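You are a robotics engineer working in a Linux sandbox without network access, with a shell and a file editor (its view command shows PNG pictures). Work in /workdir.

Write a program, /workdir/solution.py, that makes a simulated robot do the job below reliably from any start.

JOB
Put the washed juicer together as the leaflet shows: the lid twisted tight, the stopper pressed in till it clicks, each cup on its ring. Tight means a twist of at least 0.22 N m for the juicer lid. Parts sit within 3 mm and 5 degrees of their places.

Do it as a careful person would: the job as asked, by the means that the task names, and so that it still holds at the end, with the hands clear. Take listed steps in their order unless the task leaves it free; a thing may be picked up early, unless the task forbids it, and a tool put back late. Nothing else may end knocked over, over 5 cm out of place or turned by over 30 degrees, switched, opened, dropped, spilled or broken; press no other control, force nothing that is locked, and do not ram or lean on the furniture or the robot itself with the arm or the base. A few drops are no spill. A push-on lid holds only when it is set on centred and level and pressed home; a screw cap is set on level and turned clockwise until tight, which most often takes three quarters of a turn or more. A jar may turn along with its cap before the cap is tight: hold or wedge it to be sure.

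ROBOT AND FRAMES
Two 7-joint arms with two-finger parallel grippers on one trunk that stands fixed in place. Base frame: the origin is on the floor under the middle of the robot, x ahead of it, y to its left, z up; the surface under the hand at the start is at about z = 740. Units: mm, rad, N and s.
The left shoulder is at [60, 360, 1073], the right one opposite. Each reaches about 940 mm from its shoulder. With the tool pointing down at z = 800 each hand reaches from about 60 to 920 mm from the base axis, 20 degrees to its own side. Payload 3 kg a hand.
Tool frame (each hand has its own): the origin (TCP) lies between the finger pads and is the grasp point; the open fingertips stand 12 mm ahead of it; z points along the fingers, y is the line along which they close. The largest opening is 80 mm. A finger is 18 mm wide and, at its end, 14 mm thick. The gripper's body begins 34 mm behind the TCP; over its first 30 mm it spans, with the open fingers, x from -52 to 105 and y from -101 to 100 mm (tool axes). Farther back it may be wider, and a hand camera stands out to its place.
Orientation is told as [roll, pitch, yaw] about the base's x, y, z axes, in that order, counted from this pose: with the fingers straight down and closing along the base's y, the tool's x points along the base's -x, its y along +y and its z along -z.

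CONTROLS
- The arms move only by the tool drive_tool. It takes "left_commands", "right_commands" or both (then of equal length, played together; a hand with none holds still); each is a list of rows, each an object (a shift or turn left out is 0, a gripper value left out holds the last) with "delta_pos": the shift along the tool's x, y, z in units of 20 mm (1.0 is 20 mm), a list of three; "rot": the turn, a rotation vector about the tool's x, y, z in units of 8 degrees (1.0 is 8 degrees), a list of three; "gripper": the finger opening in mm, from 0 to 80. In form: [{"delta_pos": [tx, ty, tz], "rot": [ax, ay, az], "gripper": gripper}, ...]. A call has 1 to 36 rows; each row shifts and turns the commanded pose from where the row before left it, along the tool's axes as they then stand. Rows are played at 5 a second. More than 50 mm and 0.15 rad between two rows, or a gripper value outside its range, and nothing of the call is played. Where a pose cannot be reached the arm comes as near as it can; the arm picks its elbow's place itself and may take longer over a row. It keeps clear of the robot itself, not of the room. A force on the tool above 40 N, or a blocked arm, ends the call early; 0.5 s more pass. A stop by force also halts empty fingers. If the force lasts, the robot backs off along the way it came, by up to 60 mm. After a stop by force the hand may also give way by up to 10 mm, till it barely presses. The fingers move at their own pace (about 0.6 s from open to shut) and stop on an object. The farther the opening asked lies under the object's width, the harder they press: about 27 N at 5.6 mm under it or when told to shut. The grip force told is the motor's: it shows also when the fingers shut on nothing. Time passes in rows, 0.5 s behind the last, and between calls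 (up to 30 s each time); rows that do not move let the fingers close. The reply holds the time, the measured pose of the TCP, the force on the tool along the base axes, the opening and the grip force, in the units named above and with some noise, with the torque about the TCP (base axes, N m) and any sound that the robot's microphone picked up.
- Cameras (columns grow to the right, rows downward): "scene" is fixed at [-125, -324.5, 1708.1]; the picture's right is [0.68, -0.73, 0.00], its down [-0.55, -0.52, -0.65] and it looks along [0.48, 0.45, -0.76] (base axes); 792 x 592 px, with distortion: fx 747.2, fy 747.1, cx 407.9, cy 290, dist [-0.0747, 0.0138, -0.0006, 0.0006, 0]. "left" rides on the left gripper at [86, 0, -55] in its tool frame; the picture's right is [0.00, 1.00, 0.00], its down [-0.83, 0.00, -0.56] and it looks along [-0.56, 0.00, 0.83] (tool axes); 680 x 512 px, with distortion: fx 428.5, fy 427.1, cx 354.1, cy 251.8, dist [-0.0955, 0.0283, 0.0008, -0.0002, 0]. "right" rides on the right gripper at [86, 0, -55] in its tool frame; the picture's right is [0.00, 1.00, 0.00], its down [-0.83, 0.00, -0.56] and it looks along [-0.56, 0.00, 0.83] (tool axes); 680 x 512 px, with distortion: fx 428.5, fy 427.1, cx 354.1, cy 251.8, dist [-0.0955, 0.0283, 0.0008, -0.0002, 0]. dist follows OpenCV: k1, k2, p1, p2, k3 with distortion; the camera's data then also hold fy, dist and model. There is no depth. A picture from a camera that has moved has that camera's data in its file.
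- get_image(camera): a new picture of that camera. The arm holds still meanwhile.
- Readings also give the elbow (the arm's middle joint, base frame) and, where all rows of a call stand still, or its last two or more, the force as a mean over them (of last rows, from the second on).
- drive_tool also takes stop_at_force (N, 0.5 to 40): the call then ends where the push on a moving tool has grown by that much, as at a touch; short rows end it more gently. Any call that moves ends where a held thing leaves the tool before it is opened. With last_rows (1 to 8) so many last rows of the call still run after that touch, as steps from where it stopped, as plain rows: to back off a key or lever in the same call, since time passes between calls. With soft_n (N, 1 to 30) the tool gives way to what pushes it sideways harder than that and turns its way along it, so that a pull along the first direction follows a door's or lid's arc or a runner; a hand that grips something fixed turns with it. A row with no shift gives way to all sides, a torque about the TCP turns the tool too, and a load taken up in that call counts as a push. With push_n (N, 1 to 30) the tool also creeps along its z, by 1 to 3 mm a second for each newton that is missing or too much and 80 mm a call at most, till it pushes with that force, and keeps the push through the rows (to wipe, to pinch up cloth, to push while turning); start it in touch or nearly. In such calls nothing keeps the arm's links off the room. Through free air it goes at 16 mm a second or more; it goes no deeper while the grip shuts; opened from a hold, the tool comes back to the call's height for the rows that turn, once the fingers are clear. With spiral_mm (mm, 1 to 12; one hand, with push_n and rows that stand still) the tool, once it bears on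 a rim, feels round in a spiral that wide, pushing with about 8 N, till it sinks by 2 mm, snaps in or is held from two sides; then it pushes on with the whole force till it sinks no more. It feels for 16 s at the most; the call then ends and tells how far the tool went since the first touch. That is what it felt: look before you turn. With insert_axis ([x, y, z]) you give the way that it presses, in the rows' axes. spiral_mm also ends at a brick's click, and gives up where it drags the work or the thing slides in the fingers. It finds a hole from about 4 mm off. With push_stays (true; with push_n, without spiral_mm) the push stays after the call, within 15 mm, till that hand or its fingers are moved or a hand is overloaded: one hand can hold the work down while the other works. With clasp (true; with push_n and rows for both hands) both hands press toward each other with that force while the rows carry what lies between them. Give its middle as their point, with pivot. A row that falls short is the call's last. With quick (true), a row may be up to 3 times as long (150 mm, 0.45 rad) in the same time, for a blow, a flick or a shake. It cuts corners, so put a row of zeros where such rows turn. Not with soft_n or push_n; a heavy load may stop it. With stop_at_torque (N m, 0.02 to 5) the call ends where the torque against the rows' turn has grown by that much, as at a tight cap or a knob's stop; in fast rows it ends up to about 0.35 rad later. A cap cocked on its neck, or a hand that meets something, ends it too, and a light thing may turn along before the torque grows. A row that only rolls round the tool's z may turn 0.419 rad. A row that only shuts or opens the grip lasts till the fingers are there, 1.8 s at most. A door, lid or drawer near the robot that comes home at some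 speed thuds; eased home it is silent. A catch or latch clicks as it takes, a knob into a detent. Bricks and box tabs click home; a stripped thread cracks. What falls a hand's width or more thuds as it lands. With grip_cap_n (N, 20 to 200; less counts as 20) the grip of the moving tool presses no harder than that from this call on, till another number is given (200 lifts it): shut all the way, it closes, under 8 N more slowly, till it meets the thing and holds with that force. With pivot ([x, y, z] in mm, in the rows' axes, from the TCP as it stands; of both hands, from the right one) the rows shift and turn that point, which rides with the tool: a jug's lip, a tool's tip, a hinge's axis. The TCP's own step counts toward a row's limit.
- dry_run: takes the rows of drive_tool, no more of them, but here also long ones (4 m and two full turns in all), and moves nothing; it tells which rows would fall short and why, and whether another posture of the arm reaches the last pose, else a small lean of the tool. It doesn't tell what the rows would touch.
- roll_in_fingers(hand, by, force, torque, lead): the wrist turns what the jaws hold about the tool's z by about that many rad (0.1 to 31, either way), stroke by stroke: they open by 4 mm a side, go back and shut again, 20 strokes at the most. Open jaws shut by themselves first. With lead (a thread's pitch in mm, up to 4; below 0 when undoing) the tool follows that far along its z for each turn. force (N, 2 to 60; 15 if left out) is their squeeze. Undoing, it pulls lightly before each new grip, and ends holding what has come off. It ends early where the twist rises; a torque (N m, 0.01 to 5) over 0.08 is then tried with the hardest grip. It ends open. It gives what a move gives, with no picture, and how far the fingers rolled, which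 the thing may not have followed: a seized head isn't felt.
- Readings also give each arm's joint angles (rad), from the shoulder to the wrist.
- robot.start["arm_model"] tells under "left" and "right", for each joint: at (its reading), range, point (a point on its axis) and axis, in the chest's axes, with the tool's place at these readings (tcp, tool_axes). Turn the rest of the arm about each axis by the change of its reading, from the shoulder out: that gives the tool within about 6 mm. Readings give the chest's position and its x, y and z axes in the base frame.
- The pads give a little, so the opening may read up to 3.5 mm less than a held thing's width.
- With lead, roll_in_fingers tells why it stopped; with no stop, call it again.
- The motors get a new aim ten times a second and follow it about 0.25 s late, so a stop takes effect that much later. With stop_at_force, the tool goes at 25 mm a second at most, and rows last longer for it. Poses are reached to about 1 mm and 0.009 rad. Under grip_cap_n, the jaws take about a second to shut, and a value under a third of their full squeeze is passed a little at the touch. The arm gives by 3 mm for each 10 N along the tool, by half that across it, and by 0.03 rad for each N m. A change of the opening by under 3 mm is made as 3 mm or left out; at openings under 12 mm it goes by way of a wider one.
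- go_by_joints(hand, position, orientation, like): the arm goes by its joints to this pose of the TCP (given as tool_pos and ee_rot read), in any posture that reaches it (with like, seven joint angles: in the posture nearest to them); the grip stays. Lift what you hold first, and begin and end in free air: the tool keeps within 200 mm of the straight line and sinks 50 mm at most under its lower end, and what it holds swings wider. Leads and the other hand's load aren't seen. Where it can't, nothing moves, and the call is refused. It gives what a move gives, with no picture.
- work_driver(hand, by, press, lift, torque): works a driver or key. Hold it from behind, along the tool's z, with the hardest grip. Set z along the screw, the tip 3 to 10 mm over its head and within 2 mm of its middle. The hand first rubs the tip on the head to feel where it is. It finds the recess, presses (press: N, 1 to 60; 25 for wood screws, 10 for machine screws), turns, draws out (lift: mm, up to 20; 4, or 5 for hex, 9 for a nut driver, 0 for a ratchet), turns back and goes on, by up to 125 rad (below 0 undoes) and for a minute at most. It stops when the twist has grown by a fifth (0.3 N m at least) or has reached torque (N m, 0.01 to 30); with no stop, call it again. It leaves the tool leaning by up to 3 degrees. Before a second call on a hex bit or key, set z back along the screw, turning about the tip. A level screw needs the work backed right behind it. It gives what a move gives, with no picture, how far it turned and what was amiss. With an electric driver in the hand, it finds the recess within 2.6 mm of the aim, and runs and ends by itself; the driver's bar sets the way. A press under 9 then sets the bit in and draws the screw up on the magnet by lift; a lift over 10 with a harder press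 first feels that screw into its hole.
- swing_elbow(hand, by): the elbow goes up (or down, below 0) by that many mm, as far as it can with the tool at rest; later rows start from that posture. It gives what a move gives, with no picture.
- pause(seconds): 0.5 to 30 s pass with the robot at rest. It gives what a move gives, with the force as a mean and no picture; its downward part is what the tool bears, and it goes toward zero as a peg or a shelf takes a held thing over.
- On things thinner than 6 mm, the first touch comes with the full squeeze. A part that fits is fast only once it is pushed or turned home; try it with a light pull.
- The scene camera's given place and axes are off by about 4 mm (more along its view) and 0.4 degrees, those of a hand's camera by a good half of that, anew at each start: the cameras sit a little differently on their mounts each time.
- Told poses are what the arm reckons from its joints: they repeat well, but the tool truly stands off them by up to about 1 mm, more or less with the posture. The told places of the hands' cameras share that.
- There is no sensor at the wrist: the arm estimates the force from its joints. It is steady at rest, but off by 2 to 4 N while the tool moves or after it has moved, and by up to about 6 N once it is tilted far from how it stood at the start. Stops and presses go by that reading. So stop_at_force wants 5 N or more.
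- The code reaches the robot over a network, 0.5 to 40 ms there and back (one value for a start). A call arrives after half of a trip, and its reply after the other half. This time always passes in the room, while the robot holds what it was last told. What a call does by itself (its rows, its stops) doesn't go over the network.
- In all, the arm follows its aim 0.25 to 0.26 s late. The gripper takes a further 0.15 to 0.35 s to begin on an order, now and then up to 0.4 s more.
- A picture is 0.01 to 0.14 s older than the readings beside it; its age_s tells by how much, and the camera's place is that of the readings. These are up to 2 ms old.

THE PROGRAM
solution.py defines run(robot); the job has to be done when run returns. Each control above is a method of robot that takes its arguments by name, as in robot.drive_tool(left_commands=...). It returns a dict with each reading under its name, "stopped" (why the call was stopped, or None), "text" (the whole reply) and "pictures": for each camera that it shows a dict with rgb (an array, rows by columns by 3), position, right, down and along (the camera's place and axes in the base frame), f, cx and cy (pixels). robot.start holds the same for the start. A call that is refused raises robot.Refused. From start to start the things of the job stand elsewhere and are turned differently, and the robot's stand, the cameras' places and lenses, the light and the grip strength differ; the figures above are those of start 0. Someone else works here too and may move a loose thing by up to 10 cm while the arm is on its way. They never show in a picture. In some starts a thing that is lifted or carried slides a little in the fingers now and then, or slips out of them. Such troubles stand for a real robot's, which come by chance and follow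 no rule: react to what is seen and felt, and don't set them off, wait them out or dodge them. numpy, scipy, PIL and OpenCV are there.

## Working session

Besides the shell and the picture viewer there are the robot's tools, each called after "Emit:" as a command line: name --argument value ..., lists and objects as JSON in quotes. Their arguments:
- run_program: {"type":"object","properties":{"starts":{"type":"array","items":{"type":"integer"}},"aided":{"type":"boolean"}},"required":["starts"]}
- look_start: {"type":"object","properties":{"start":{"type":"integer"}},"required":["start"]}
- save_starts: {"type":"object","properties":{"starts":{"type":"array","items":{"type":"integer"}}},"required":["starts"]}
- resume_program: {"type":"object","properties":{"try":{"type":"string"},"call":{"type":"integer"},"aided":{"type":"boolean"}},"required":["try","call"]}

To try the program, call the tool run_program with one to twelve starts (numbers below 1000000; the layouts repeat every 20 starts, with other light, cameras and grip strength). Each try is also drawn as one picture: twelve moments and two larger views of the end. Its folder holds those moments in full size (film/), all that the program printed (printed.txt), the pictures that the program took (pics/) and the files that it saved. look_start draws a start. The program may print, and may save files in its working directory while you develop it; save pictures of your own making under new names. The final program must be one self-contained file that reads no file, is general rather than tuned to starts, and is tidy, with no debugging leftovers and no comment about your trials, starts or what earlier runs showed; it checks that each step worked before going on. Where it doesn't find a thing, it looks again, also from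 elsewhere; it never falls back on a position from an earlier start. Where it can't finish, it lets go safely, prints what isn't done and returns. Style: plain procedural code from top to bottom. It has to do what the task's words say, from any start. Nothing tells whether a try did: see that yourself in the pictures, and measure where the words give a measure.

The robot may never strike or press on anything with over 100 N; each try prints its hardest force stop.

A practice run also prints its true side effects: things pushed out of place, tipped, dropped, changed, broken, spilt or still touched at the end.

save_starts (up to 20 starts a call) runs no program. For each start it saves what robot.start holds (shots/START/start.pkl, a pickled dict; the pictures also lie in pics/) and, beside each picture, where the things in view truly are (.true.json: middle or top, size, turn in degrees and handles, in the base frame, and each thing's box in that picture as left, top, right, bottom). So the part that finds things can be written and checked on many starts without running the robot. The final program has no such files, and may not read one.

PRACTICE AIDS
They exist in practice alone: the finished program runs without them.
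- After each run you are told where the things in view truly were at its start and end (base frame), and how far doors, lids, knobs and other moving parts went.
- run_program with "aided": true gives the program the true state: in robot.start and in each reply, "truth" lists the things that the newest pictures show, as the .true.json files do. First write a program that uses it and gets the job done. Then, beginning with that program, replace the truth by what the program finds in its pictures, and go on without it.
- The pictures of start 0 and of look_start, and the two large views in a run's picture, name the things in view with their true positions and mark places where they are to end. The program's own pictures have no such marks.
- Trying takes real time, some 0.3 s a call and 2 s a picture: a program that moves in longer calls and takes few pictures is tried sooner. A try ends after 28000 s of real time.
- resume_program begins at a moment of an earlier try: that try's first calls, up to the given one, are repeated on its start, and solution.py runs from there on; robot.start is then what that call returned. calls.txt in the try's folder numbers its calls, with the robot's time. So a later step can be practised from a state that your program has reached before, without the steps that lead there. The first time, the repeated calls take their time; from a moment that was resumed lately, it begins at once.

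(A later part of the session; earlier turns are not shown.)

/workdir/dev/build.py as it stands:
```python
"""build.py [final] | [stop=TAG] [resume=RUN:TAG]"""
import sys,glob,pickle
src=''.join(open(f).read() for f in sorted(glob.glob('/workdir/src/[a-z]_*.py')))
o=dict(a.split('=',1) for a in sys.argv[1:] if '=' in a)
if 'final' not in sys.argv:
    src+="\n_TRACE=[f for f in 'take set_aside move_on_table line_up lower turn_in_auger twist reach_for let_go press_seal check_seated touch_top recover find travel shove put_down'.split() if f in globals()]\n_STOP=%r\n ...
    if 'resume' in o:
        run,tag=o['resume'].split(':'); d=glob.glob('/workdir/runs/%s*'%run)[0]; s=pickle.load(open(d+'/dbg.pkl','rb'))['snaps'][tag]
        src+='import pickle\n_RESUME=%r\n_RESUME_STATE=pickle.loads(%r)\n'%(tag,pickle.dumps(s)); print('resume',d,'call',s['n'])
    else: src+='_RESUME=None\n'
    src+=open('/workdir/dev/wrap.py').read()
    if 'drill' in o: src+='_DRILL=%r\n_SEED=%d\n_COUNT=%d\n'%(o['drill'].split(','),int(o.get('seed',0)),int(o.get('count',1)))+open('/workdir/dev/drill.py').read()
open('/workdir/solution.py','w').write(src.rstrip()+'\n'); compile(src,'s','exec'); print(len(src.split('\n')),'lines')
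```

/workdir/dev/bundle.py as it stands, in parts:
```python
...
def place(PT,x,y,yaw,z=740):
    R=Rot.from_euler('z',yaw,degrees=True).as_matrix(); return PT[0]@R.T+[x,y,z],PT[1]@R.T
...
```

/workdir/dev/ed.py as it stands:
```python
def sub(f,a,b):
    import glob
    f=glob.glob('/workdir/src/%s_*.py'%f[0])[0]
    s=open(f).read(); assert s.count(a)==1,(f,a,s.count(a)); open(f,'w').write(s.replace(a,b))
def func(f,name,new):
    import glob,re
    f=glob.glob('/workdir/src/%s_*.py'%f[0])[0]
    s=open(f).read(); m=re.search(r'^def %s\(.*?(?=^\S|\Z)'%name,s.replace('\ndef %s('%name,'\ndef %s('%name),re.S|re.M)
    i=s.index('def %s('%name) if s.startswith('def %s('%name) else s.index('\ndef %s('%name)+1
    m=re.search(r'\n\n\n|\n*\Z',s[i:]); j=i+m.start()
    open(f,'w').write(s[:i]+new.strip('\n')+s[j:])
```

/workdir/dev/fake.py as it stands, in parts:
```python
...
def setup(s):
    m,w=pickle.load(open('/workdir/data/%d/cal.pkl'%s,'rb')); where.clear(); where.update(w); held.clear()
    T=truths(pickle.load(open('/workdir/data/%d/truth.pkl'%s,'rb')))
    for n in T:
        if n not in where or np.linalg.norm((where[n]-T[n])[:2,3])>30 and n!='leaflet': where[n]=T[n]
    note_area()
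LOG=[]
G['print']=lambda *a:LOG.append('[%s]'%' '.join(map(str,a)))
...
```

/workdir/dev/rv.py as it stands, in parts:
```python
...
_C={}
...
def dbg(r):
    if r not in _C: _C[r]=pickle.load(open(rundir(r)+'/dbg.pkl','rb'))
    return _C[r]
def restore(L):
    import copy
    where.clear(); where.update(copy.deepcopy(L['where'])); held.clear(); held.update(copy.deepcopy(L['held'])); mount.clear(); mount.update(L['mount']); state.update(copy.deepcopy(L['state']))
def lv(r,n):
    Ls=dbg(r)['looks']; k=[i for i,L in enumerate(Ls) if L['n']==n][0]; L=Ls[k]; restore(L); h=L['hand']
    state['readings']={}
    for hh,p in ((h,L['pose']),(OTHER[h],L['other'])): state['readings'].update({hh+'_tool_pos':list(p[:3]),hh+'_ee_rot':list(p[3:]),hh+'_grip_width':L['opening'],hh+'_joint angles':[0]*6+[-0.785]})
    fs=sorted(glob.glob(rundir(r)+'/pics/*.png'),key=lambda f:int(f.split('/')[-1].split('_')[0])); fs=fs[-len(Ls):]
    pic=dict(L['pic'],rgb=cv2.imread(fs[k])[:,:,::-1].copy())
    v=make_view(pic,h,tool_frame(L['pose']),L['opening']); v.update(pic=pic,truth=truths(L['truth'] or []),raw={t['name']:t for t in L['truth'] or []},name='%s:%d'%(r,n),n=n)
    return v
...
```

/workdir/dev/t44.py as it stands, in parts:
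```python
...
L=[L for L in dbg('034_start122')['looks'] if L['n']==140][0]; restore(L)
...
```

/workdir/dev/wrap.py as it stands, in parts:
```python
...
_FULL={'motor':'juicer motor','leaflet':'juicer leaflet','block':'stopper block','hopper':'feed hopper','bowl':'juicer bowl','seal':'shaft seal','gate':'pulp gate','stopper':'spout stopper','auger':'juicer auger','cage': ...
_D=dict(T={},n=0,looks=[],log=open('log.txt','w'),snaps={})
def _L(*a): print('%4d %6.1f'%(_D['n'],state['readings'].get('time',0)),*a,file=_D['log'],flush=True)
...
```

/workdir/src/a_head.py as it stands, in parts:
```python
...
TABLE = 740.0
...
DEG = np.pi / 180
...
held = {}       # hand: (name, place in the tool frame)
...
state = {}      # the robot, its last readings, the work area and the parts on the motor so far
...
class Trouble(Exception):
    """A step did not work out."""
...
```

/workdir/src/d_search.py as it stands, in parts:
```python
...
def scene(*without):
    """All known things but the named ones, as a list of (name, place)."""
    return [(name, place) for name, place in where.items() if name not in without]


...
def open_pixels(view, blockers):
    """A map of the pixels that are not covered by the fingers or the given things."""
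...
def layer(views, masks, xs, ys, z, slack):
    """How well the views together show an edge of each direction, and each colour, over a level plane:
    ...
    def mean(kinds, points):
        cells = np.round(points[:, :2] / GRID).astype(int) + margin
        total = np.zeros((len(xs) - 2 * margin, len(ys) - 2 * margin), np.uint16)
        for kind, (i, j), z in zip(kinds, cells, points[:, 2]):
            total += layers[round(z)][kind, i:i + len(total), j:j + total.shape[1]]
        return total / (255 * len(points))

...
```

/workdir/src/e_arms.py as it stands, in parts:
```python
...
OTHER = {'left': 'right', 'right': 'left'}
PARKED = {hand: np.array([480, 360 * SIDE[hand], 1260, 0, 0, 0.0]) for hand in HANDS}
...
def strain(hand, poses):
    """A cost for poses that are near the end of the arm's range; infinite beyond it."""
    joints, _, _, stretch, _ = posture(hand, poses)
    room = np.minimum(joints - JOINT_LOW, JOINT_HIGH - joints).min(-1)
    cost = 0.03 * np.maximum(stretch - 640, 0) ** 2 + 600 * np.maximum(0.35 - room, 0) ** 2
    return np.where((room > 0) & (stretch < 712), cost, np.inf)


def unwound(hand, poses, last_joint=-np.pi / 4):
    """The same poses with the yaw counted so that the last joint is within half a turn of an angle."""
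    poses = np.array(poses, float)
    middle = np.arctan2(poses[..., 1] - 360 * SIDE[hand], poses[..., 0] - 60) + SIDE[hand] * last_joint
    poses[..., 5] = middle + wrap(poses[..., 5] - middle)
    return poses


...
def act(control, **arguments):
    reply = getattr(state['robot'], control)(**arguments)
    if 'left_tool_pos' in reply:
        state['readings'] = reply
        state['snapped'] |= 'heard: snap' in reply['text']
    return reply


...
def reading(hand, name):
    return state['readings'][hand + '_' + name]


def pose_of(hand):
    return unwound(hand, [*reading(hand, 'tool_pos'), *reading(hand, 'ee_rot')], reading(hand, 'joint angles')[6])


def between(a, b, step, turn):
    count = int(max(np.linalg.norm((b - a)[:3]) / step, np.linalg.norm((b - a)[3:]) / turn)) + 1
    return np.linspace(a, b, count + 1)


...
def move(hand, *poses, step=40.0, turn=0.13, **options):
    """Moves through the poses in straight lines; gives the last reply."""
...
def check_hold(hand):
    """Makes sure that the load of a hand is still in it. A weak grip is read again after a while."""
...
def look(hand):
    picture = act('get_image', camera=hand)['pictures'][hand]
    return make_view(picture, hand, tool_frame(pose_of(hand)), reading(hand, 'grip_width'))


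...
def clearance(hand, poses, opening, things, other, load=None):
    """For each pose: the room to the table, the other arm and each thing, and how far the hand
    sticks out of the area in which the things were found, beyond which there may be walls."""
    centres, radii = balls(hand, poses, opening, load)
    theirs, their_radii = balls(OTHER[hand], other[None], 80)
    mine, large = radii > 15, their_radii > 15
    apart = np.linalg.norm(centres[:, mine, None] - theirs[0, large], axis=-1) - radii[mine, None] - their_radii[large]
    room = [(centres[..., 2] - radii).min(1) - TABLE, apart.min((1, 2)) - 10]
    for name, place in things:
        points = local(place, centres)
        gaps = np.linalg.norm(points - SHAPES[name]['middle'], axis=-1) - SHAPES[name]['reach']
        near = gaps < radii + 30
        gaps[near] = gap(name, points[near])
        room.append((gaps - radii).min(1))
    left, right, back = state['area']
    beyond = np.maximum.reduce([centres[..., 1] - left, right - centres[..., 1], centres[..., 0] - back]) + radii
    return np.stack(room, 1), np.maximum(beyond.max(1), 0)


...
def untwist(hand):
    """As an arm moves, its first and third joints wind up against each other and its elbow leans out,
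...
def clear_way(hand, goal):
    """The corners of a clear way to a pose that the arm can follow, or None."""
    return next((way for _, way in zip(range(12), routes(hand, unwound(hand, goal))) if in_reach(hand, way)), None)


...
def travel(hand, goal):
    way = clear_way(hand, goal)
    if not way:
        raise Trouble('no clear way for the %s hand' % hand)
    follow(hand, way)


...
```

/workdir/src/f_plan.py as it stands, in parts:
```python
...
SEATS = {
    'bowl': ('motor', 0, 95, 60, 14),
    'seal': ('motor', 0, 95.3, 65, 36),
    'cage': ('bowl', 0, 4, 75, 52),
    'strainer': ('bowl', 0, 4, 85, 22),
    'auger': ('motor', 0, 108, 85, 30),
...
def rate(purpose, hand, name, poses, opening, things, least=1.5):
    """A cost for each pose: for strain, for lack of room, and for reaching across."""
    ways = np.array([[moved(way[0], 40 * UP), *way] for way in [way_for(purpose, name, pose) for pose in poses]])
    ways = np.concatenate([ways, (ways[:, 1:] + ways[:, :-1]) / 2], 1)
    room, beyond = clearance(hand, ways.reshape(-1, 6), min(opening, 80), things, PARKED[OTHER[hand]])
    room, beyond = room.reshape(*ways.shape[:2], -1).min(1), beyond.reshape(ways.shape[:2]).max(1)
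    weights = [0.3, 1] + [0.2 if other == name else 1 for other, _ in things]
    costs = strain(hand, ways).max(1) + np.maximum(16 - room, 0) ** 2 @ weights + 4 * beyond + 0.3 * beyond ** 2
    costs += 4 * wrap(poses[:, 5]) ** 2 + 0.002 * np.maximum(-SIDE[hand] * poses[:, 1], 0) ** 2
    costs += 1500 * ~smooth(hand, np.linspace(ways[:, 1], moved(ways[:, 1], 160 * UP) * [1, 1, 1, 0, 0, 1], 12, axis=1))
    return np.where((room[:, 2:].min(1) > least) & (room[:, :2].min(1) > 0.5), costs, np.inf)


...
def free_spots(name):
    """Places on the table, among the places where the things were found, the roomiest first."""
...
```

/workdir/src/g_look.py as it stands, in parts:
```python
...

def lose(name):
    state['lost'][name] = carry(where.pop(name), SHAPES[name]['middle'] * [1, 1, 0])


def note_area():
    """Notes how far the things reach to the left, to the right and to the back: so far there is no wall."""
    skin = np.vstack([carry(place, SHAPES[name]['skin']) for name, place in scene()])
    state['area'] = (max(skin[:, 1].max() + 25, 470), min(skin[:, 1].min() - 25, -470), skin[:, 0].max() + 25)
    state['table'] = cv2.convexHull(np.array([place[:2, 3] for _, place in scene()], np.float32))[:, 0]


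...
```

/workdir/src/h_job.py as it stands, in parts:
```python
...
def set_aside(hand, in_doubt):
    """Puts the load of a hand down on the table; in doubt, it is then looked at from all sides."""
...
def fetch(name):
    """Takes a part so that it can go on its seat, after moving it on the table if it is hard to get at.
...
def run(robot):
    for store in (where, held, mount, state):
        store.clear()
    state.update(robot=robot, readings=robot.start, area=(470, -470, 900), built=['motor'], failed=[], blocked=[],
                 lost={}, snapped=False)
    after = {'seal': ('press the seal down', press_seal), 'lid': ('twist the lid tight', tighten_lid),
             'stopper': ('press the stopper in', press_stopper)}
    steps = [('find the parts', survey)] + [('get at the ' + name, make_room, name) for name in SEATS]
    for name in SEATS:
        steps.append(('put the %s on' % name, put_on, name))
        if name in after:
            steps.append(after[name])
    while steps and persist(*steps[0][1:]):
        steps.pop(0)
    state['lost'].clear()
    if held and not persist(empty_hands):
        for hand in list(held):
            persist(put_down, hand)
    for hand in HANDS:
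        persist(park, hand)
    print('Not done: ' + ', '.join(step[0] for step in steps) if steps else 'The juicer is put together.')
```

```bash
cd /workdir/dev; export OMP_NUM_THREADS=1 OPENBLAS_NUM_THREADS=1; cat > t69.py <<'E'
from rv import *
v=lv('040_start221',275); print(state['area'],clearance('left',np.array([[359.3,456.6,884,0,37.8*DEG,90*DEG]]),25,scene(),PARKED['right'])[1])
seen=set()
for d in sorted(glob.glob('/workdir/runs/0[34]*/dbg.pkl'))[::-1]:
    r=d.split('/')[-2]; lay=int(r.split('start')[1])%20
    if lay in seen: continue
    D=dbg(r)
    if 'survey' not in D['snaps'] or 'make_room bowl' not in D['snaps']: continue
    seen.add(lay); S=D['snaps']['make_room bowl']
    vs=[lv(r,L['n']) for L in D['looks'][:16]]; restore(S); out=''
    masks=[open_pixels(v,[]) for v in vs]
    for xs,ys,k,ax in ((np.arange(300,800,6.),np.arange(380,1000,2.),0,0),(np.arange(300,800,6.),np.arange(-380,-1000,-2.),0,0),(np.arange(780,1200,2.),np.arange(-400,450,8.),4,1),(np.arange(330,100,-2.),np.arange(-400,450,8.),4,1)):
        s=layer(vs,masks,xs,ys,TABLE,3.0)[k].mean(ax)/255; c=ys if ax==0 else xs
        from scipy.signal import find_peaks
        pk=find_peaks(s,height=0.3,distance=6)[0]; out+=' | '+' '.join('%d:%.2f'%(c[i],s[i]) for i in pk[:4])
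    print(lay,r,np.round(state['area']),out,flush=True); del vs; import rv; rv._C.clear()
E
timeout 560 python t69.py
```

```text
(np.float64(573.7839431787876), -470, np.float64(924.5064953313101)) [73.68781693]
1 040_start221 [ 574. -470.  925.]  | 612:0.31 652:0.85 664:0.51 694:0.37 | -448:0.87 | 810:0.38 926:0.36 946:0.51 960:0.69 | 250:0.82 160:0.34
0 040_start220 [ 693. -470.  924.]  | 702:0.69 716:0.56 746:0.38 | -400:0.90 | 920:0.40 946:0.59 966:0.55 984:0.39 | 252:0.86 162:0.37
19 040_start219 [ 483. -470.  930.]  | 564:0.30 602:0.84 | -494:0.85 | 922:0.32 948:0.59 964:0.53 982:0.35 | 252:0.84 162:0.33
13 040_start213 [ 480. -470.  901.]  | 552:0.87 | -544:0.87 | 926:0.38 958:0.53 990:0.33 | 252:0.87 162:0.35
18 039_start218 [ 542. -470.  995.]  | 600:0.86 | -494:0.87 | 996:0.40 1008:0.44 1020:0.41 1046:0.37 | 302:0.86 162:0.37
17 039_start217 [ 502. -470. 1053.]  | 552:0.79 570:0.47 | -550:0.79 | 828:0.35 942:0.32 1024:0.31 1046:0.41 | 216:0.56 162:0.35
15 039_start215 [ 561. -470.  914.]  | 602:0.86 | -494:0.86 | 796:0.37 918:0.35 946:0.74 968:0.49 | 252:0.85 162:0.35
12 039_start212 [ 534. -471. 1102.]  | 602:0.60 | -500:0.65 | 884:0.44 1020:0.36 1122:0.35 1136:0.36 | 254:0.40 162:0.33
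11 038_start211 [ 573. -470.  956.]  | 602:0.85 624:0.30 | -500:0.87 | 996:0.63 1008:0.61 1020:0.41 | 302:0.84 162:0.35
10 038_start210 [ 522. -502.  891.]  | 550:0.86 | -544:0.88 | 908:0.32 920:0.42 954:0.53 986:0.40 | 250:0.86 160:0.33
9 038_start209 [ 550. -470. 1061.]  | 602:0.69 | -500:0.71 | 838:0.45 1096:0.38 1110:0.40 1122:0.42 | 232:0.41 162:0.35
8 038_start208 [ 601. -470. 1049.]  | 652:0.71 692:0.32 | -450:0.80 | 810:0.31 826:0.33 1026:0.35 1044:0.41 | 216:0.57 162:0.33
7 038_start207 [ 547. -470.  896.]  | 602:0.84 | -500:0.85 | 918:0.36 954:0.53 | 252:0.83 162:0.36
6 038_start206 [ 554. -492.  910.]  | 552:0.81 | -550:0.88 | 946:0.56 966:0.44 | 252:0.87 162:0.33
5 038_start205 [ 517. -511. 1033.]  | 552:0.77 570:0.50 | -550:0.78 | 804:0.31 1020:0.34 1046:0.43 1058:0.44 | 328:0.37 214:0.54 160:0.33
4 038_start204 [ 490. -511.  994.]  | 550:0.86 568:0.54 | -544:0.87 | 972:0.31 986:0.38 1006:0.55 1026:0.36 | 300:0.84 162:0.32
2 036_start162 [ 567. -470. 1078.]  | 602:0.69 | -500:0.73 | 850:0.34 974:0.30 1072:0.42 1086:0.42 | 232:0.44 162:0.34
16 035_start136 [ 492. -470. 1040.]  | 552:0.76 | -550:0.80 | 812:0.34 1046:0.44 1058:0.43 1074:0.41 | 216:0.53 162:0.33
14 035_start134 [ 470. -470. 1026.]  | 552:0.77 | -550:0.80 | 814:0.50 932:0.33 1044:0.35 1058:0.38 | 214:0.51 162:0.35
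3 034_start123 [ 568. -470.  932.]  | 602:0.82 | -494:0.89 | 812:0.35 946:0.56 968:0.59 988:0.31 | 252:0.86 162:0.34
```

```bash
cd /workdir/dev; export OMP_NUM_THREADS=1 OPENBLAS_NUM_THREADS=1; cat > _e.py <<'E'
from ed import *
sub('e','''    """For each pose: the room to the table, the other arm and each thing, and how far the hand
    sticks out of the area in which the things were found, beyond which there may be walls."""''','''    """For each pose: the room to the table, the other arm, the left wall and each thing, and how far
    the hand sticks out of the area in which the things were found, beyond which there may be more walls."""''')
sub('e','''    room = [(centres[..., 2] - radii).min(1) - TABLE, apart.min((1, 2)) - 10]
''','''    room = [(centres[..., 2] - radii).min(1) - TABLE, apart.min((1, 2)) - 10,
            state['wall'] - (centres[..., 1] + radii).max(1)]
''')
sub('f',"weights = [0.3, 1] +","weights = [0.3, 1, 1] +")
sub('f',"(room[:, 2:].min(1) > least) & (room[:, :2].min(1) > 0.5)","(room[:, 3:].min(1) > least) & (room[:, :3].min(1) > 0.5)")
sub('g','''def note_area():
''','''def note_wall(views):
    """Notes where the left edge of the table runs, along which there is a wall: the first long edge past the things."""
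    ys = np.arange(max(place[1, 3] for _, place in scene()) + 10, 900, 2.0)
    shown = layer(views, [open_pixels(view, []) for view in views], np.arange(300, 800, 6.0), ys, TABLE, 3.0)[0].mean(0)
    state['wall'] = ys[np.argmax(shown >= 0.75 * shown.max())]


def note_area():
''')
sub('g','''        lose(name)
    note_area()
''','''        lose(name)
    note_wall(views)
    note_area()
''')
sub('h','''area=(470, -470, 900), built=['motor'], failed=[], blocked=[],
                 lost={}, snapped=False)''','''area=(470, -470, 900), wall=np.inf, built=['motor'], failed=[],
                 blocked=[], lost={}, snapped=False)''')
E
python _e.py
python - <<'E'
s=open('fake.py').read()
s=s.replace("    note_area()\n","    note_area(); state['wall']={0:702,1:652,2:602,3:602,4:550,5:552,6:552,7:602,8:652,9:602,10:550,11:602,12:602,13:552,14:552,15:602,16:552,17:552,18:600,19:602}[s%20]-3\n")
open('fake.py','w').write(s)
s=open('rv.py').read()
s=s.replace("state.update(copy.deepcopy(L['state']))","state['wall']=np.inf; state.update(copy.deepcopy(L['state']))")
open('rv.py','w').write(s)
E
(timeout 500 python fake.py 20 21 22 23 24 25 26 27 28 29 > /tmp/g1.txt &) ; timeout 500 python fake.py 30 31 32 33 34 35 36 37 38 39 > /tmp/g2.txt; sleep 10; diff <(cat /tmp/f1.txt /tmp/f2.txt | sed 's/ [0-9]*s$//') <(cat /tmp/g1.txt /tmp/g2.txt| sed 's/ [0-9]*s$//') | cut -c1-330; wc -l /tmp/g?.txt
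```

```text
7c7
< 26 RELAY( gat:r10 ->[470, 218]) bow:l9 sea:r210 cag:r32 str:l52 aug:r50 lid:r6 gat:r116 sto:l44 hop:r39 pus:r45 pul:r35 jui:l38 [The juicer is put together.] l0/270 r0/270 rows 1508
---
> 26 RELAY( gat:r10 ->[470, 218]) bow:l9 sea:r210 cag:r32 str:l52 aug:r50 lid:r6 gat:r116 sto:l44 hop:r39 pus:r45 pul:r35 jui:l41 [The juicer is put together.] l0/270 r0/270 rows 1511
  10 /tmp/g1.txt
  10 /tmp/g2.txt
  20 total
```

```bash
cd /workdir/dev; export OMP_NUM_THREADS=1 OPENBLAS_NUM_THREADS=1; cat > _e.py <<'E'
from ed import *
func('e','follow','''
def follow(hand, way):
    """Takes a hand along a way, in short stages; where it is stopped, it goes one stage back."""
    for corner in way:
        if abs((corner - pose_of(hand)) * [1, 1, 1, 100, 100, 100]).max() > 2.5:
            stages = between(pose_of(hand), corner, 230, 2.4)
            for before, stage in zip(stages, stages[1:]):
                stopped = move(hand, stage)['stopped']
                check_hold(hand)
                if stopped or np.linalg.norm((pose_of(hand) - stage)[:3]) > 12:
                    move(hand, before, step=20, turn=0.07)
                    raise Trouble('the %s hand was stopped on its way' % hand)
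                untwist(hand)
''')
E
python _e.py
cat > drill2.py <<'E'

# ================= practice: topple parts on the table and pick them up again
def topple(name):
    R=_D['R']
    if name in _D['todo']:
        hand,pose=fetch(name); _D['todo'].remove(name); p=pose_of(hand); spots=free_spots(name)[:6]
        for k in range(300):
            g=spots[R.integers(len(spots))]
            P=unwound(hand,[[g[0],g[1],TABLE+R.uniform(130,220),0,R.choice([-1,1])*R.uniform(35,65)*DEG,R.uniform(-90,90)*DEG]])
            room,bey=clearance(hand,P,reading(hand,'grip_width')+25,scene(),pose_of(OTHER[hand]),held[hand])
            if room.min()>25 and bey[0]==0 and strain(hand,P)[0]<100 and clear_way(hand,P[0]): travel(hand,P[0]); break
        act('drive_tool',**{hand+'_commands':[{'gripper':min(reading(hand,'grip_width')+25,80)},{},{},{}]})
        _L('!!! DROPPED',name); check_hold(hand)
    hand,pose=fetch(name); look(hand); t=_D['T'][_FULL[name]]; print('fetched',name,'tilt',t['tilt'],'at call',_D['n'])
    set_aside(hand,False)
_SEATS=list(SEATS); _persist1=persist
def persist(step,*a):
    if step is survey: return _persist1(step)
    x=int(abs(state['robot'].start['right_tool_pos'][0])*10); _D['R']=np.random.default_rng(x+_SEED)
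    _D['todo']=[str(n) for n in _D['R'].choice(_DRILL,_COUNT,replace=False)]; print('topples',_D['todo'])
    for name in list(_D['todo']):
        if not _persist1(topple,name): print('FAILED',name); break
    raise SystemExit
E
sed -i "s#open('/workdir/dev/drill.py').read()#open('/workdir/dev/drill%s.py'%('2' if 'topple' in sys.argv else '')).read()#" build.py; cd ..; python dev/build.py topple "drill=bowl,cage,strainer,auger,lid" seed=1 count=3
```

```text
1962 lines
```

Emit:
run_program --starts '[222,223,224,225,226,227]' --aided true

```text
start 222: the program ran to its end; ended at 403 s after 269 calls; force stops 0; side effects: ju strainer is still touched; picture: runs/041_start222/film.png
truly, at the start (base frame, mm): juicer motor middle [661.0, 61.0, 803.0], turned -88.0 degrees; juicer bowl middle [713.0, 341.0, 765.0], turned -68.0 degrees; shaft seal middle [776.0, 51.0, 746.0], turned 7.0 degrees; sweeper cage middle [507.0, 174.0, 767.0], turned -168.0 degrees; juice strainer middle [529.0, 413.0, 772.0], turned 52.0 degrees; juicer auger middle [491.0, -35.0, 777.0], turned -101.0 degrees; feed hopper middle [749.0, -386.0, 762.0], turned 112.0 degrees; food pusher middle [521.0, -369.0, 784.0], turned 93.0 degrees; pulp gate middle [561.0, -33.0, 756.0], turned 149.0 degrees; juice cup middle [716.0, 512.0, 778.0], turned 43.0 degrees; pulp cup middle [598.0, -304.0, 778.0], turned 178.0 degrees; juicer lid middle [661.0, -165.0, 787.0], turned -105.0 degrees; spout stopper middle [529.0, -175.0, 752.0], turned -39.0 degrees; stopper block middle [535.0, 50.0, 749.0], turned -90.0 degrees
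truly, at the end (base frame, mm): juicer motor middle [661.0, 61.0, 803.0], turned -88.0 degrees; juicer bowl middle [713.0, 341.0, 765.0], turned -68.0 degrees; shaft seal middle [776.0, 51.0, 746.0], turned 7.0 degrees; sweeper cage middle [507.0, 174.0, 767.0], turned -168.0 degrees; juice strainer middle [538.0, 539.0, 1104.0], turned -16.0 degrees; juicer auger middle [491.0, -35.0, 777.0], turned -101.0 degrees; feed hopper middle [749.0, -386.0, 762.0], turned 112.0 degrees; food pusher middle [521.0, -369.0, 784.0], turned 93.0 degrees; pulp gate middle [561.0, -33.0, 756.0], turned 149.0 degrees; pulp cup middle [598.0, -304.0, 778.0], turned 178.0 degrees; juicer lid middle [712.0, -206.0, 787.0], turned -151.0 degrees; spout stopper middle [529.0, -175.0, 752.0], turned -39.0 degrees
topples ['lid', 'strainer', 'bowl']
Trouble: the lid is not in the right hand
fetched lid tilt 0 at call 175
Trouble: the strainer is not where it was
Trouble: the strainer is not in the left hand
Trouble: no clear way for the left hand
Trouble: no clear way for the left hand
Trouble: no clear way for the left hand
Trouble: no clear way for the left hand
Trouble: no clear way for the left hand
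Trouble: no clear way for the left hand
FAILED strainer
stopped at None
calls 269 looks 50 cpu 191

start 223: the program ran to its end; ended at 1387 s after 987 calls; force stops 0; side effects: none; picture: runs/041_start223/film.png
truly, at the start (base frame, mm): juicer motor middle [518.0, 47.0, 803.0], turned -88.0 degrees; juicer bowl middle [595.0, 347.0, 765.0], turned -85.0 degrees; shaft seal middle [317.0, 69.0, 746.0], turned -78.0 degrees; sweeper cage middle [412.0, 297.0, 767.0], turned -90.0 degrees; juice strainer middle [455.0, 407.0, 772.0], turned 174.0 degrees; juicer auger middle [476.0, -350.0, 777.0], turned -97.0 degrees; feed hopper middle [642.0, -343.0, 762.0], turned -63.0 degrees; food pusher middle [480.0, -262.0, 784.0], turned 22.0 degrees; pulp gate middle [740.0, -212.0, 756.0], turned 28.0 degrees; juice cup middle [564.0, 513.0, 778.0], turned 70.0 degrees; pulp cup middle [606.0, -158.0, 778.0], turned -52.0 degrees; juicer lid middle [333.0, -154.0, 787.0], turned 96.0 degrees; spout stopper middle [625.0, 106.0, 752.0], turned 138.0 degrees; juicer leaflet middle [806.0, 56.0, 873.0], turned -91.0 degrees
truly, at the end (base frame, mm): juicer motor middle [518.0, 47.0, 803.0], turned -88.0 degrees; juicer bowl middle [636.0, 375.0, 765.0], turned -119.0 degrees; shaft seal middle [317.0, 69.0, 746.0], turned -78.0 degrees; sweeper cage middle [477.0, 318.0, 792.0], turned -120.0 degrees; juice strainer middle [517.0, 250.0, 772.0], turned -23.0 degrees; juicer auger middle [476.0, -350.0, 777.0], turned -97.0 degrees; feed hopper middle [642.0, -343.0, 762.0], turned -63.0 degrees; food pusher middle [480.0, -262.0, 784.0], turned 22.0 degrees; pulp gate middle [740.0, -212.0, 756.0], turned 28.0 degrees; pulp cup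 middle [606.0, -158.0, 778.0], turned -52.0 degrees; juicer lid middle [497.0, -170.0, 787.0], turned 6.0 degrees; spout stopper middle [625.0, 106.0, 752.0], turned 138.0 degrees; stopper block middle [385.0, 50.0, 749.0], turned -90.0 degrees; juicer leaflet middle [806.0, 56.0, 873.0], turned -91.0 degrees
topples ['bowl', 'strainer', 'cage']
Trouble: the bowl is not in the left hand
fetched bowl tilt 1 at call 121
Trouble: the strainer is not in the left hand
Trouble: the left hand was stopped on its way
Trouble: the strainer is not where it was
fetched strainer tilt 0 at call 302
Trouble: the cage is not in the left hand
Trouble: the cage is not in the left hand
Trouble: the cage is not where it was
Trouble: the cage is not where it was
Trouble: the cage is not to be seen
Trouble twice: the cage is not to be seen
stopped at None
calls 987 looks 210 cpu 494

start 224: the program ran to its end; ended at 582 s after 430 calls; force stops 0; side effects: ju strainer was dropped, not set down; ju bowl was dropped, not set down; ju auger was dropped, not set down; picture: runs/041_start224/film.png
truly, at the start (base frame, mm): juicer motor middle [557.0, 13.0, 803.0], turned -91.0 degrees; juicer bowl middle [644.0, 291.0, 765.0], turned -80.0 degrees; shaft seal middle [343.0, -13.0, 746.0], turned -55.0 degrees; sweeper cage middle [499.0, 254.0, 767.0], turned 69.0 degrees; juice strainer middle [479.0, 406.0, 772.0], turned 130.0 degrees; juicer auger middle [413.0, -139.0, 777.0], turned -95.0 degrees; feed hopper middle [624.0, -441.0, 762.0], turned -54.0 degrees; food pusher middle [415.0, -221.0, 784.0], turned -75.0 degrees; pulp gate middle [441.0, 125.0, 756.0], turned 94.0 degrees; juice cup middle [792.0, 436.0, 778.0], turned 165.0 degrees;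 pulp cup middle [450.0, -375.0, 778.0], turned 176.0 degrees; juicer lid middle [592.0, -271.0, 787.0], turned 84.0 degrees; spout stopper middle [595.0, -171.0, 752.0], turned 141.0 degrees; juicer leaflet middle [832.0, -55.0, 873.0], turned -78.0 degrees; stopper block middle [435.0, 0.0, 749.0], turned -90.0 degrees
truly, at the end (base frame, mm): juicer motor middle [557.0, 13.0, 803.0], turned -91.0 degrees; juicer bowl middle [702.0, 282.0, 765.0], turned -120.0 degrees; shaft seal middle [343.0, -13.0, 746.0], turned -55.0 degrees; sweeper cage middle [499.0, 254.0, 767.0], turned 69.0 degrees; juice strainer middle [682.0, -180.0, 772.0], turned -11.0 degrees; juicer auger middle [701.0, -282.0, 777.0], turned -5.0 degrees; feed hopper middle [624.0, -441.0, 762.0], turned -54.0 degrees; food pusher middle [410.0, -226.0, 784.0], turned -72.0 degrees; pulp gate middle [441.0, 125.0, 756.0], turned 94.0 degrees; pulp cup middle [450.0, -375.0, 778.0], turned 176.0 degrees; juicer lid middle [592.0, -271.0, 787.0], turned 84.0 degrees; spout stopper middle [595.0, -171.0, 752.0], turned 141.0 degrees; juicer leaflet middle [832.0, -55.0, 873.0], turned -78.0 degrees; stopper block middle [435.0, 0.0, 749.0], turned -90.0 degrees
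topples ['bowl', 'strainer', 'auger']
Trouble: the bowl is not in the left hand
fetched bowl tilt 0 at call 113
Trouble: the strainer is not in the left hand
fetched strainer tilt 0 at call 235
Trouble: the auger is not in the right hand
fetched auger tilt 0 at call 417
stopped at None
calls 430 looks 84 cpu 211

start 225: the program ran to its end; ended at 632 s after 483 calls; force stops 0; side effects: none; picture: runs/041_start225/film.png
truly, at the start (base frame, mm): juicer motor middle [626.0, -21.0, 803.0], turned -90.0 degrees; juicer bowl middle [716.0, 300.0, 765.0], turned -112.0 degrees; shaft seal middle [411.0, 142.0, 746.0], turned 143.0 degrees; sweeper cage middle [558.0, 257.0, 767.0], turned 99.0 degrees; juice strainer middle [500.0, 452.0, 772.0], turned -91.0 degrees; juicer auger middle [406.0, -13.0, 777.0], turned -141.0 degrees; feed hopper middle [618.0, -442.0, 762.0], turned 71.0 degrees; food pusher middle [392.0, -216.0, 784.0], turned -176.0 degrees; pulp gate middle [725.0, -9.0, 756.0], turned 26.0 degrees; juice cup middle [430.0, 265.0, 778.0], turned -53.0 degrees; pulp cup middle [536.0, -318.0, 778.0], turned 12.0 degrees; juicer lid middle [663.0, -264.0, 787.0], turned 80.0 degrees; spout stopper middle [474.0, 134.0, 752.0], turned 65.0 degrees; juicer leaflet middle [886.0, -73.0, 873.0], turned -83.0 degrees; stopper block middle [485.0, 0.0, 749.0], turned -90.0 degrees
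truly, at the end (base frame, mm): juicer motor middle [626.0, -21.0, 803.0], turned -90.0 degrees; juicer bowl middle [716.0, 300.0, 765.0], turned -112.0 degrees; shaft seal middle [411.0, 142.0, 746.0], turned 143.0 degrees; sweeper cage middle [428.0, -165.0, 789.0], turned -173.0 degrees; juicer auger middle [512.0, -82.0, 777.0], turned -165.0 degrees; feed hopper middle [618.0, -442.0, 762.0], turned 71.0 degrees; food pusher middle [390.0, -219.0, 784.0], turned -177.0 degrees; pulp gate middle [725.0, -9.0, 756.0], turned 26.0 degrees; juice cup middle [430.0, 265.0, 778.0], turned -53.0 degrees; pulp cup middle [536.0, -318.0, 778.0], turned 12.0 degrees; juicer lid middle [663.0, -264.0, 787.0], turned 80.0 degrees; spout stopper middle [474.0, 134.0, 752.0], turned 65.0 degrees; stopper block middle [489.0, -30.0, 749.0], turned -107.0 degrees
topples ['auger', 'cage', 'strainer']
Trouble: the auger is not in the left hand
fetched auger tilt 1 at call 240
Trouble: the cage is not in the left hand
Trouble: the cage is not to be seen
Trouble twice: the cage is not to be seen
stopped at None
calls 483 looks 106 cpu 246

start 226: the program ran to its end; ended at 701 s after 497 calls; force stops 0; side effects: none; picture: runs/041_start226/film.png
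truly, at the start (base frame, mm): juicer motor middle [528.0, -15.0, 803.0], turned -89.0 degrees; juicer bowl middle [575.0, 343.0, 765.0], turned -94.0 degrees; shaft seal middle [311.0, 234.0, 746.0], turned -86.0 degrees; sweeper cage middle [348.0, 129.0, 767.0], turned 160.0 degrees; juice strainer middle [398.0, 384.0, 772.0], turned 111.0 degrees; juicer auger middle [387.0, -130.0, 777.0], turned 84.0 degrees; feed hopper middle [459.0, -422.0, 762.0], turned 94.0 degrees; food pusher middle [375.0, -230.0, 784.0], turned -73.0 degrees; pulp gate middle [630.0, -98.0, 756.0], turned -168.0 degrees; juice cup middle [608.0, 499.0, 778.0], turned -8.0 degrees; pulp cup middle [480.0, -236.0, 778.0], turned -57.0 degrees; juicer lid middle [598.0, -266.0, 787.0], turned 83.0 degrees; spout stopper middle [290.0, 2.0, 752.0], turned -96.0 degrees; juicer leaflet middle [772.0, 40.0, 873.0], turned -94.0 degrees; stopper block middle [385.0, 0.0, 749.0], turned -90.0 degrees
truly, at the end (base frame, mm): juicer motor middle [528.0, -15.0, 803.0], turned -89.0 degrees; juicer bowl middle [575.0, 343.0, 765.0], turned -93.0 degrees; shaft seal middle [311.0, 234.0, 746.0], turned -86.0 degrees; sweeper cage middle [490.0, 419.0, 767.0], turned 72.0 degrees; juice strainer middle [489.0, 199.0, 772.0], turned 113.0 degrees; juicer auger middle [387.0, -130.0, 777.0], turned 84.0 degrees; feed hopper middle [459.0, -422.0, 762.0], turned 94.0 degrees; food pusher middle [375.0, -230.0, 784.0], turned -73.0 degrees; pulp gate middle [630.0, -98.0, 756.0], turned -168.0 degrees; juice cup middle [608.0, 499.0, 778.0], turned -8.0 degrees; pulp cup middle [480.0, -236.0, 778.0], turned -57.0 degrees; juicer lid middle [390.0, 159.0, 787.0], turned -49.0 degrees; spout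 stopper middle [290.0, 2.0, 752.0], turned -96.0 degrees; stopper block middle [385.0, 0.0, 749.0], turned -90.0 degrees; juicer leaflet middle [772.0, 40.0, 873.0], turned -94.0 degrees
topples ['strainer', 'cage', 'lid']
Trouble: the strainer is not in the left hand
Trouble: the strainer is not where it was
fetched strainer tilt 0 at call 226
Trouble: the cage is not in the right hand
fetched cage tilt 8 at call 316
Trouble: the lid is not in the right hand
fetched lid tilt 0 at call 484
stopped at None
calls 497 looks 88 cpu 249

start 227: the program ran to its end; ended at 405 s after 296 calls; force stops 0; side effects: ju bowl is still touched; picture: runs/041_start227/film.png
truly, at the start (base frame, mm): juicer motor middle [512.0, 45.0, 803.0], turned -92.0 degrees; juicer bowl middle [597.0, 325.0, 765.0], turned -112.0 degrees; shaft seal middle [334.0, -54.0, 746.0], turned -166.0 degrees; sweeper cage middle [343.0, 191.0, 767.0], turned -141.0 degrees; juice strainer middle [447.0, 358.0, 772.0], turned 84.0 degrees; juicer auger middle [320.0, -417.0, 777.0], turned 59.0 degrees; feed hopper middle [616.0, -390.0, 762.0], turned 175.0 degrees; food pusher middle [464.0, -340.0, 784.0], turned -124.0 degrees; pulp gate middle [388.0, -14.0, 756.0], turned 179.0 degrees; juice cup middle [418.0, 493.0, 778.0], turned 52.0 degrees; pulp cup middle [426.0, -224.0, 778.0], turned -53.0 degrees; juicer lid middle [555.0, -222.0, 787.0], turned 88.0 degrees; spout stopper middle [624.0, 18.0, 752.0], turned 166.0 degrees; juicer leaflet middle [768.0, -74.0, 873.0], turned -92.0 degrees; stopper block middle [385.0, 50.0, 749.0], turned -90.0 degrees
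truly, at the end (base frame, mm): juicer motor middle [512.0, 45.0, 803.0], turned -92.0 degrees; juicer bowl middle [596.0, 326.0, 794.0], turned -112.0 degrees; shaft seal middle [334.0, -54.0, 746.0], turned -166.0 degrees; sweeper cage middle [479.0, 263.0, 767.0], turned -31.0 degrees; juice strainer middle [447.0, 358.0, 772.0], turned 84.0 degrees; juicer auger middle [320.0, -417.0, 777.0], turned 59.0 degrees; feed hopper middle [616.0, -390.0, 762.0], turned 175.0 degrees; food pusher middle [464.0, -340.0, 784.0], turned -124.0 degrees; pulp gate middle [388.0, -14.0, 756.0], turned 179.0 degrees; juice cup middle [418.0, 493.0, 778.0], turned 52.0 degrees; pulp cup middle [426.0, -224.0, 778.0], turned -53.0 degrees; juicer lid middle [555.0, -222.0, 787.0], turned 88.0 degrees; spout stopper middle [624.0, 18.0, 752.0], turned 166.0 degrees; stopper block middle [385.0, 50.0, 749.0], turned -90.0 degrees; juicer leaflet middle [768.0, -74.0, 873.0], turned -92.0 degrees
topples ['cage', 'bowl', 'lid']
Trouble: the cage is not in the left hand
Trouble: the cage is not to be seen
fetched cage tilt 0 at call 268
Traceback (most recent call last):
  File "solution.py", line 1931, in run
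    try: _run0(robot)
         ~~~~~^^^^^^^
  File "solution.py", line 1850, in run
    while steps and persist(*steps[0][1:]):
                    ~~~~~~~^^^^^^^^^^^^^^^
  File "solution.py", line 1960, in persist
    if not _persist1(topple,name): print('FAILED',name); break
           ~~~~~~~~~^^^^^^^^^^^^^
  File "solution.py", line 1927, in persist
    r=_persist0(step,*a); _save(); return r
  File "solution.py", line 1831, in persist
    step(*arguments)
    ~~~~^^^^^^^^^^^^
  File "solution.py", line 1946, in topple
    g=spots[R.integers(len(spots))]
            ~~~~~~~~~~^^^^^^^^^^^^
  File "numpy/random/_generator.pyx", line 677, in numpy.random._generator.Generator.integers
  File "numpy/random/_bounded_integers.pyx", line 1334, in numpy.random._bounded_integers._rand_int64
ValueError: high <= 0

calls 296 looks 65 cpu 189
```

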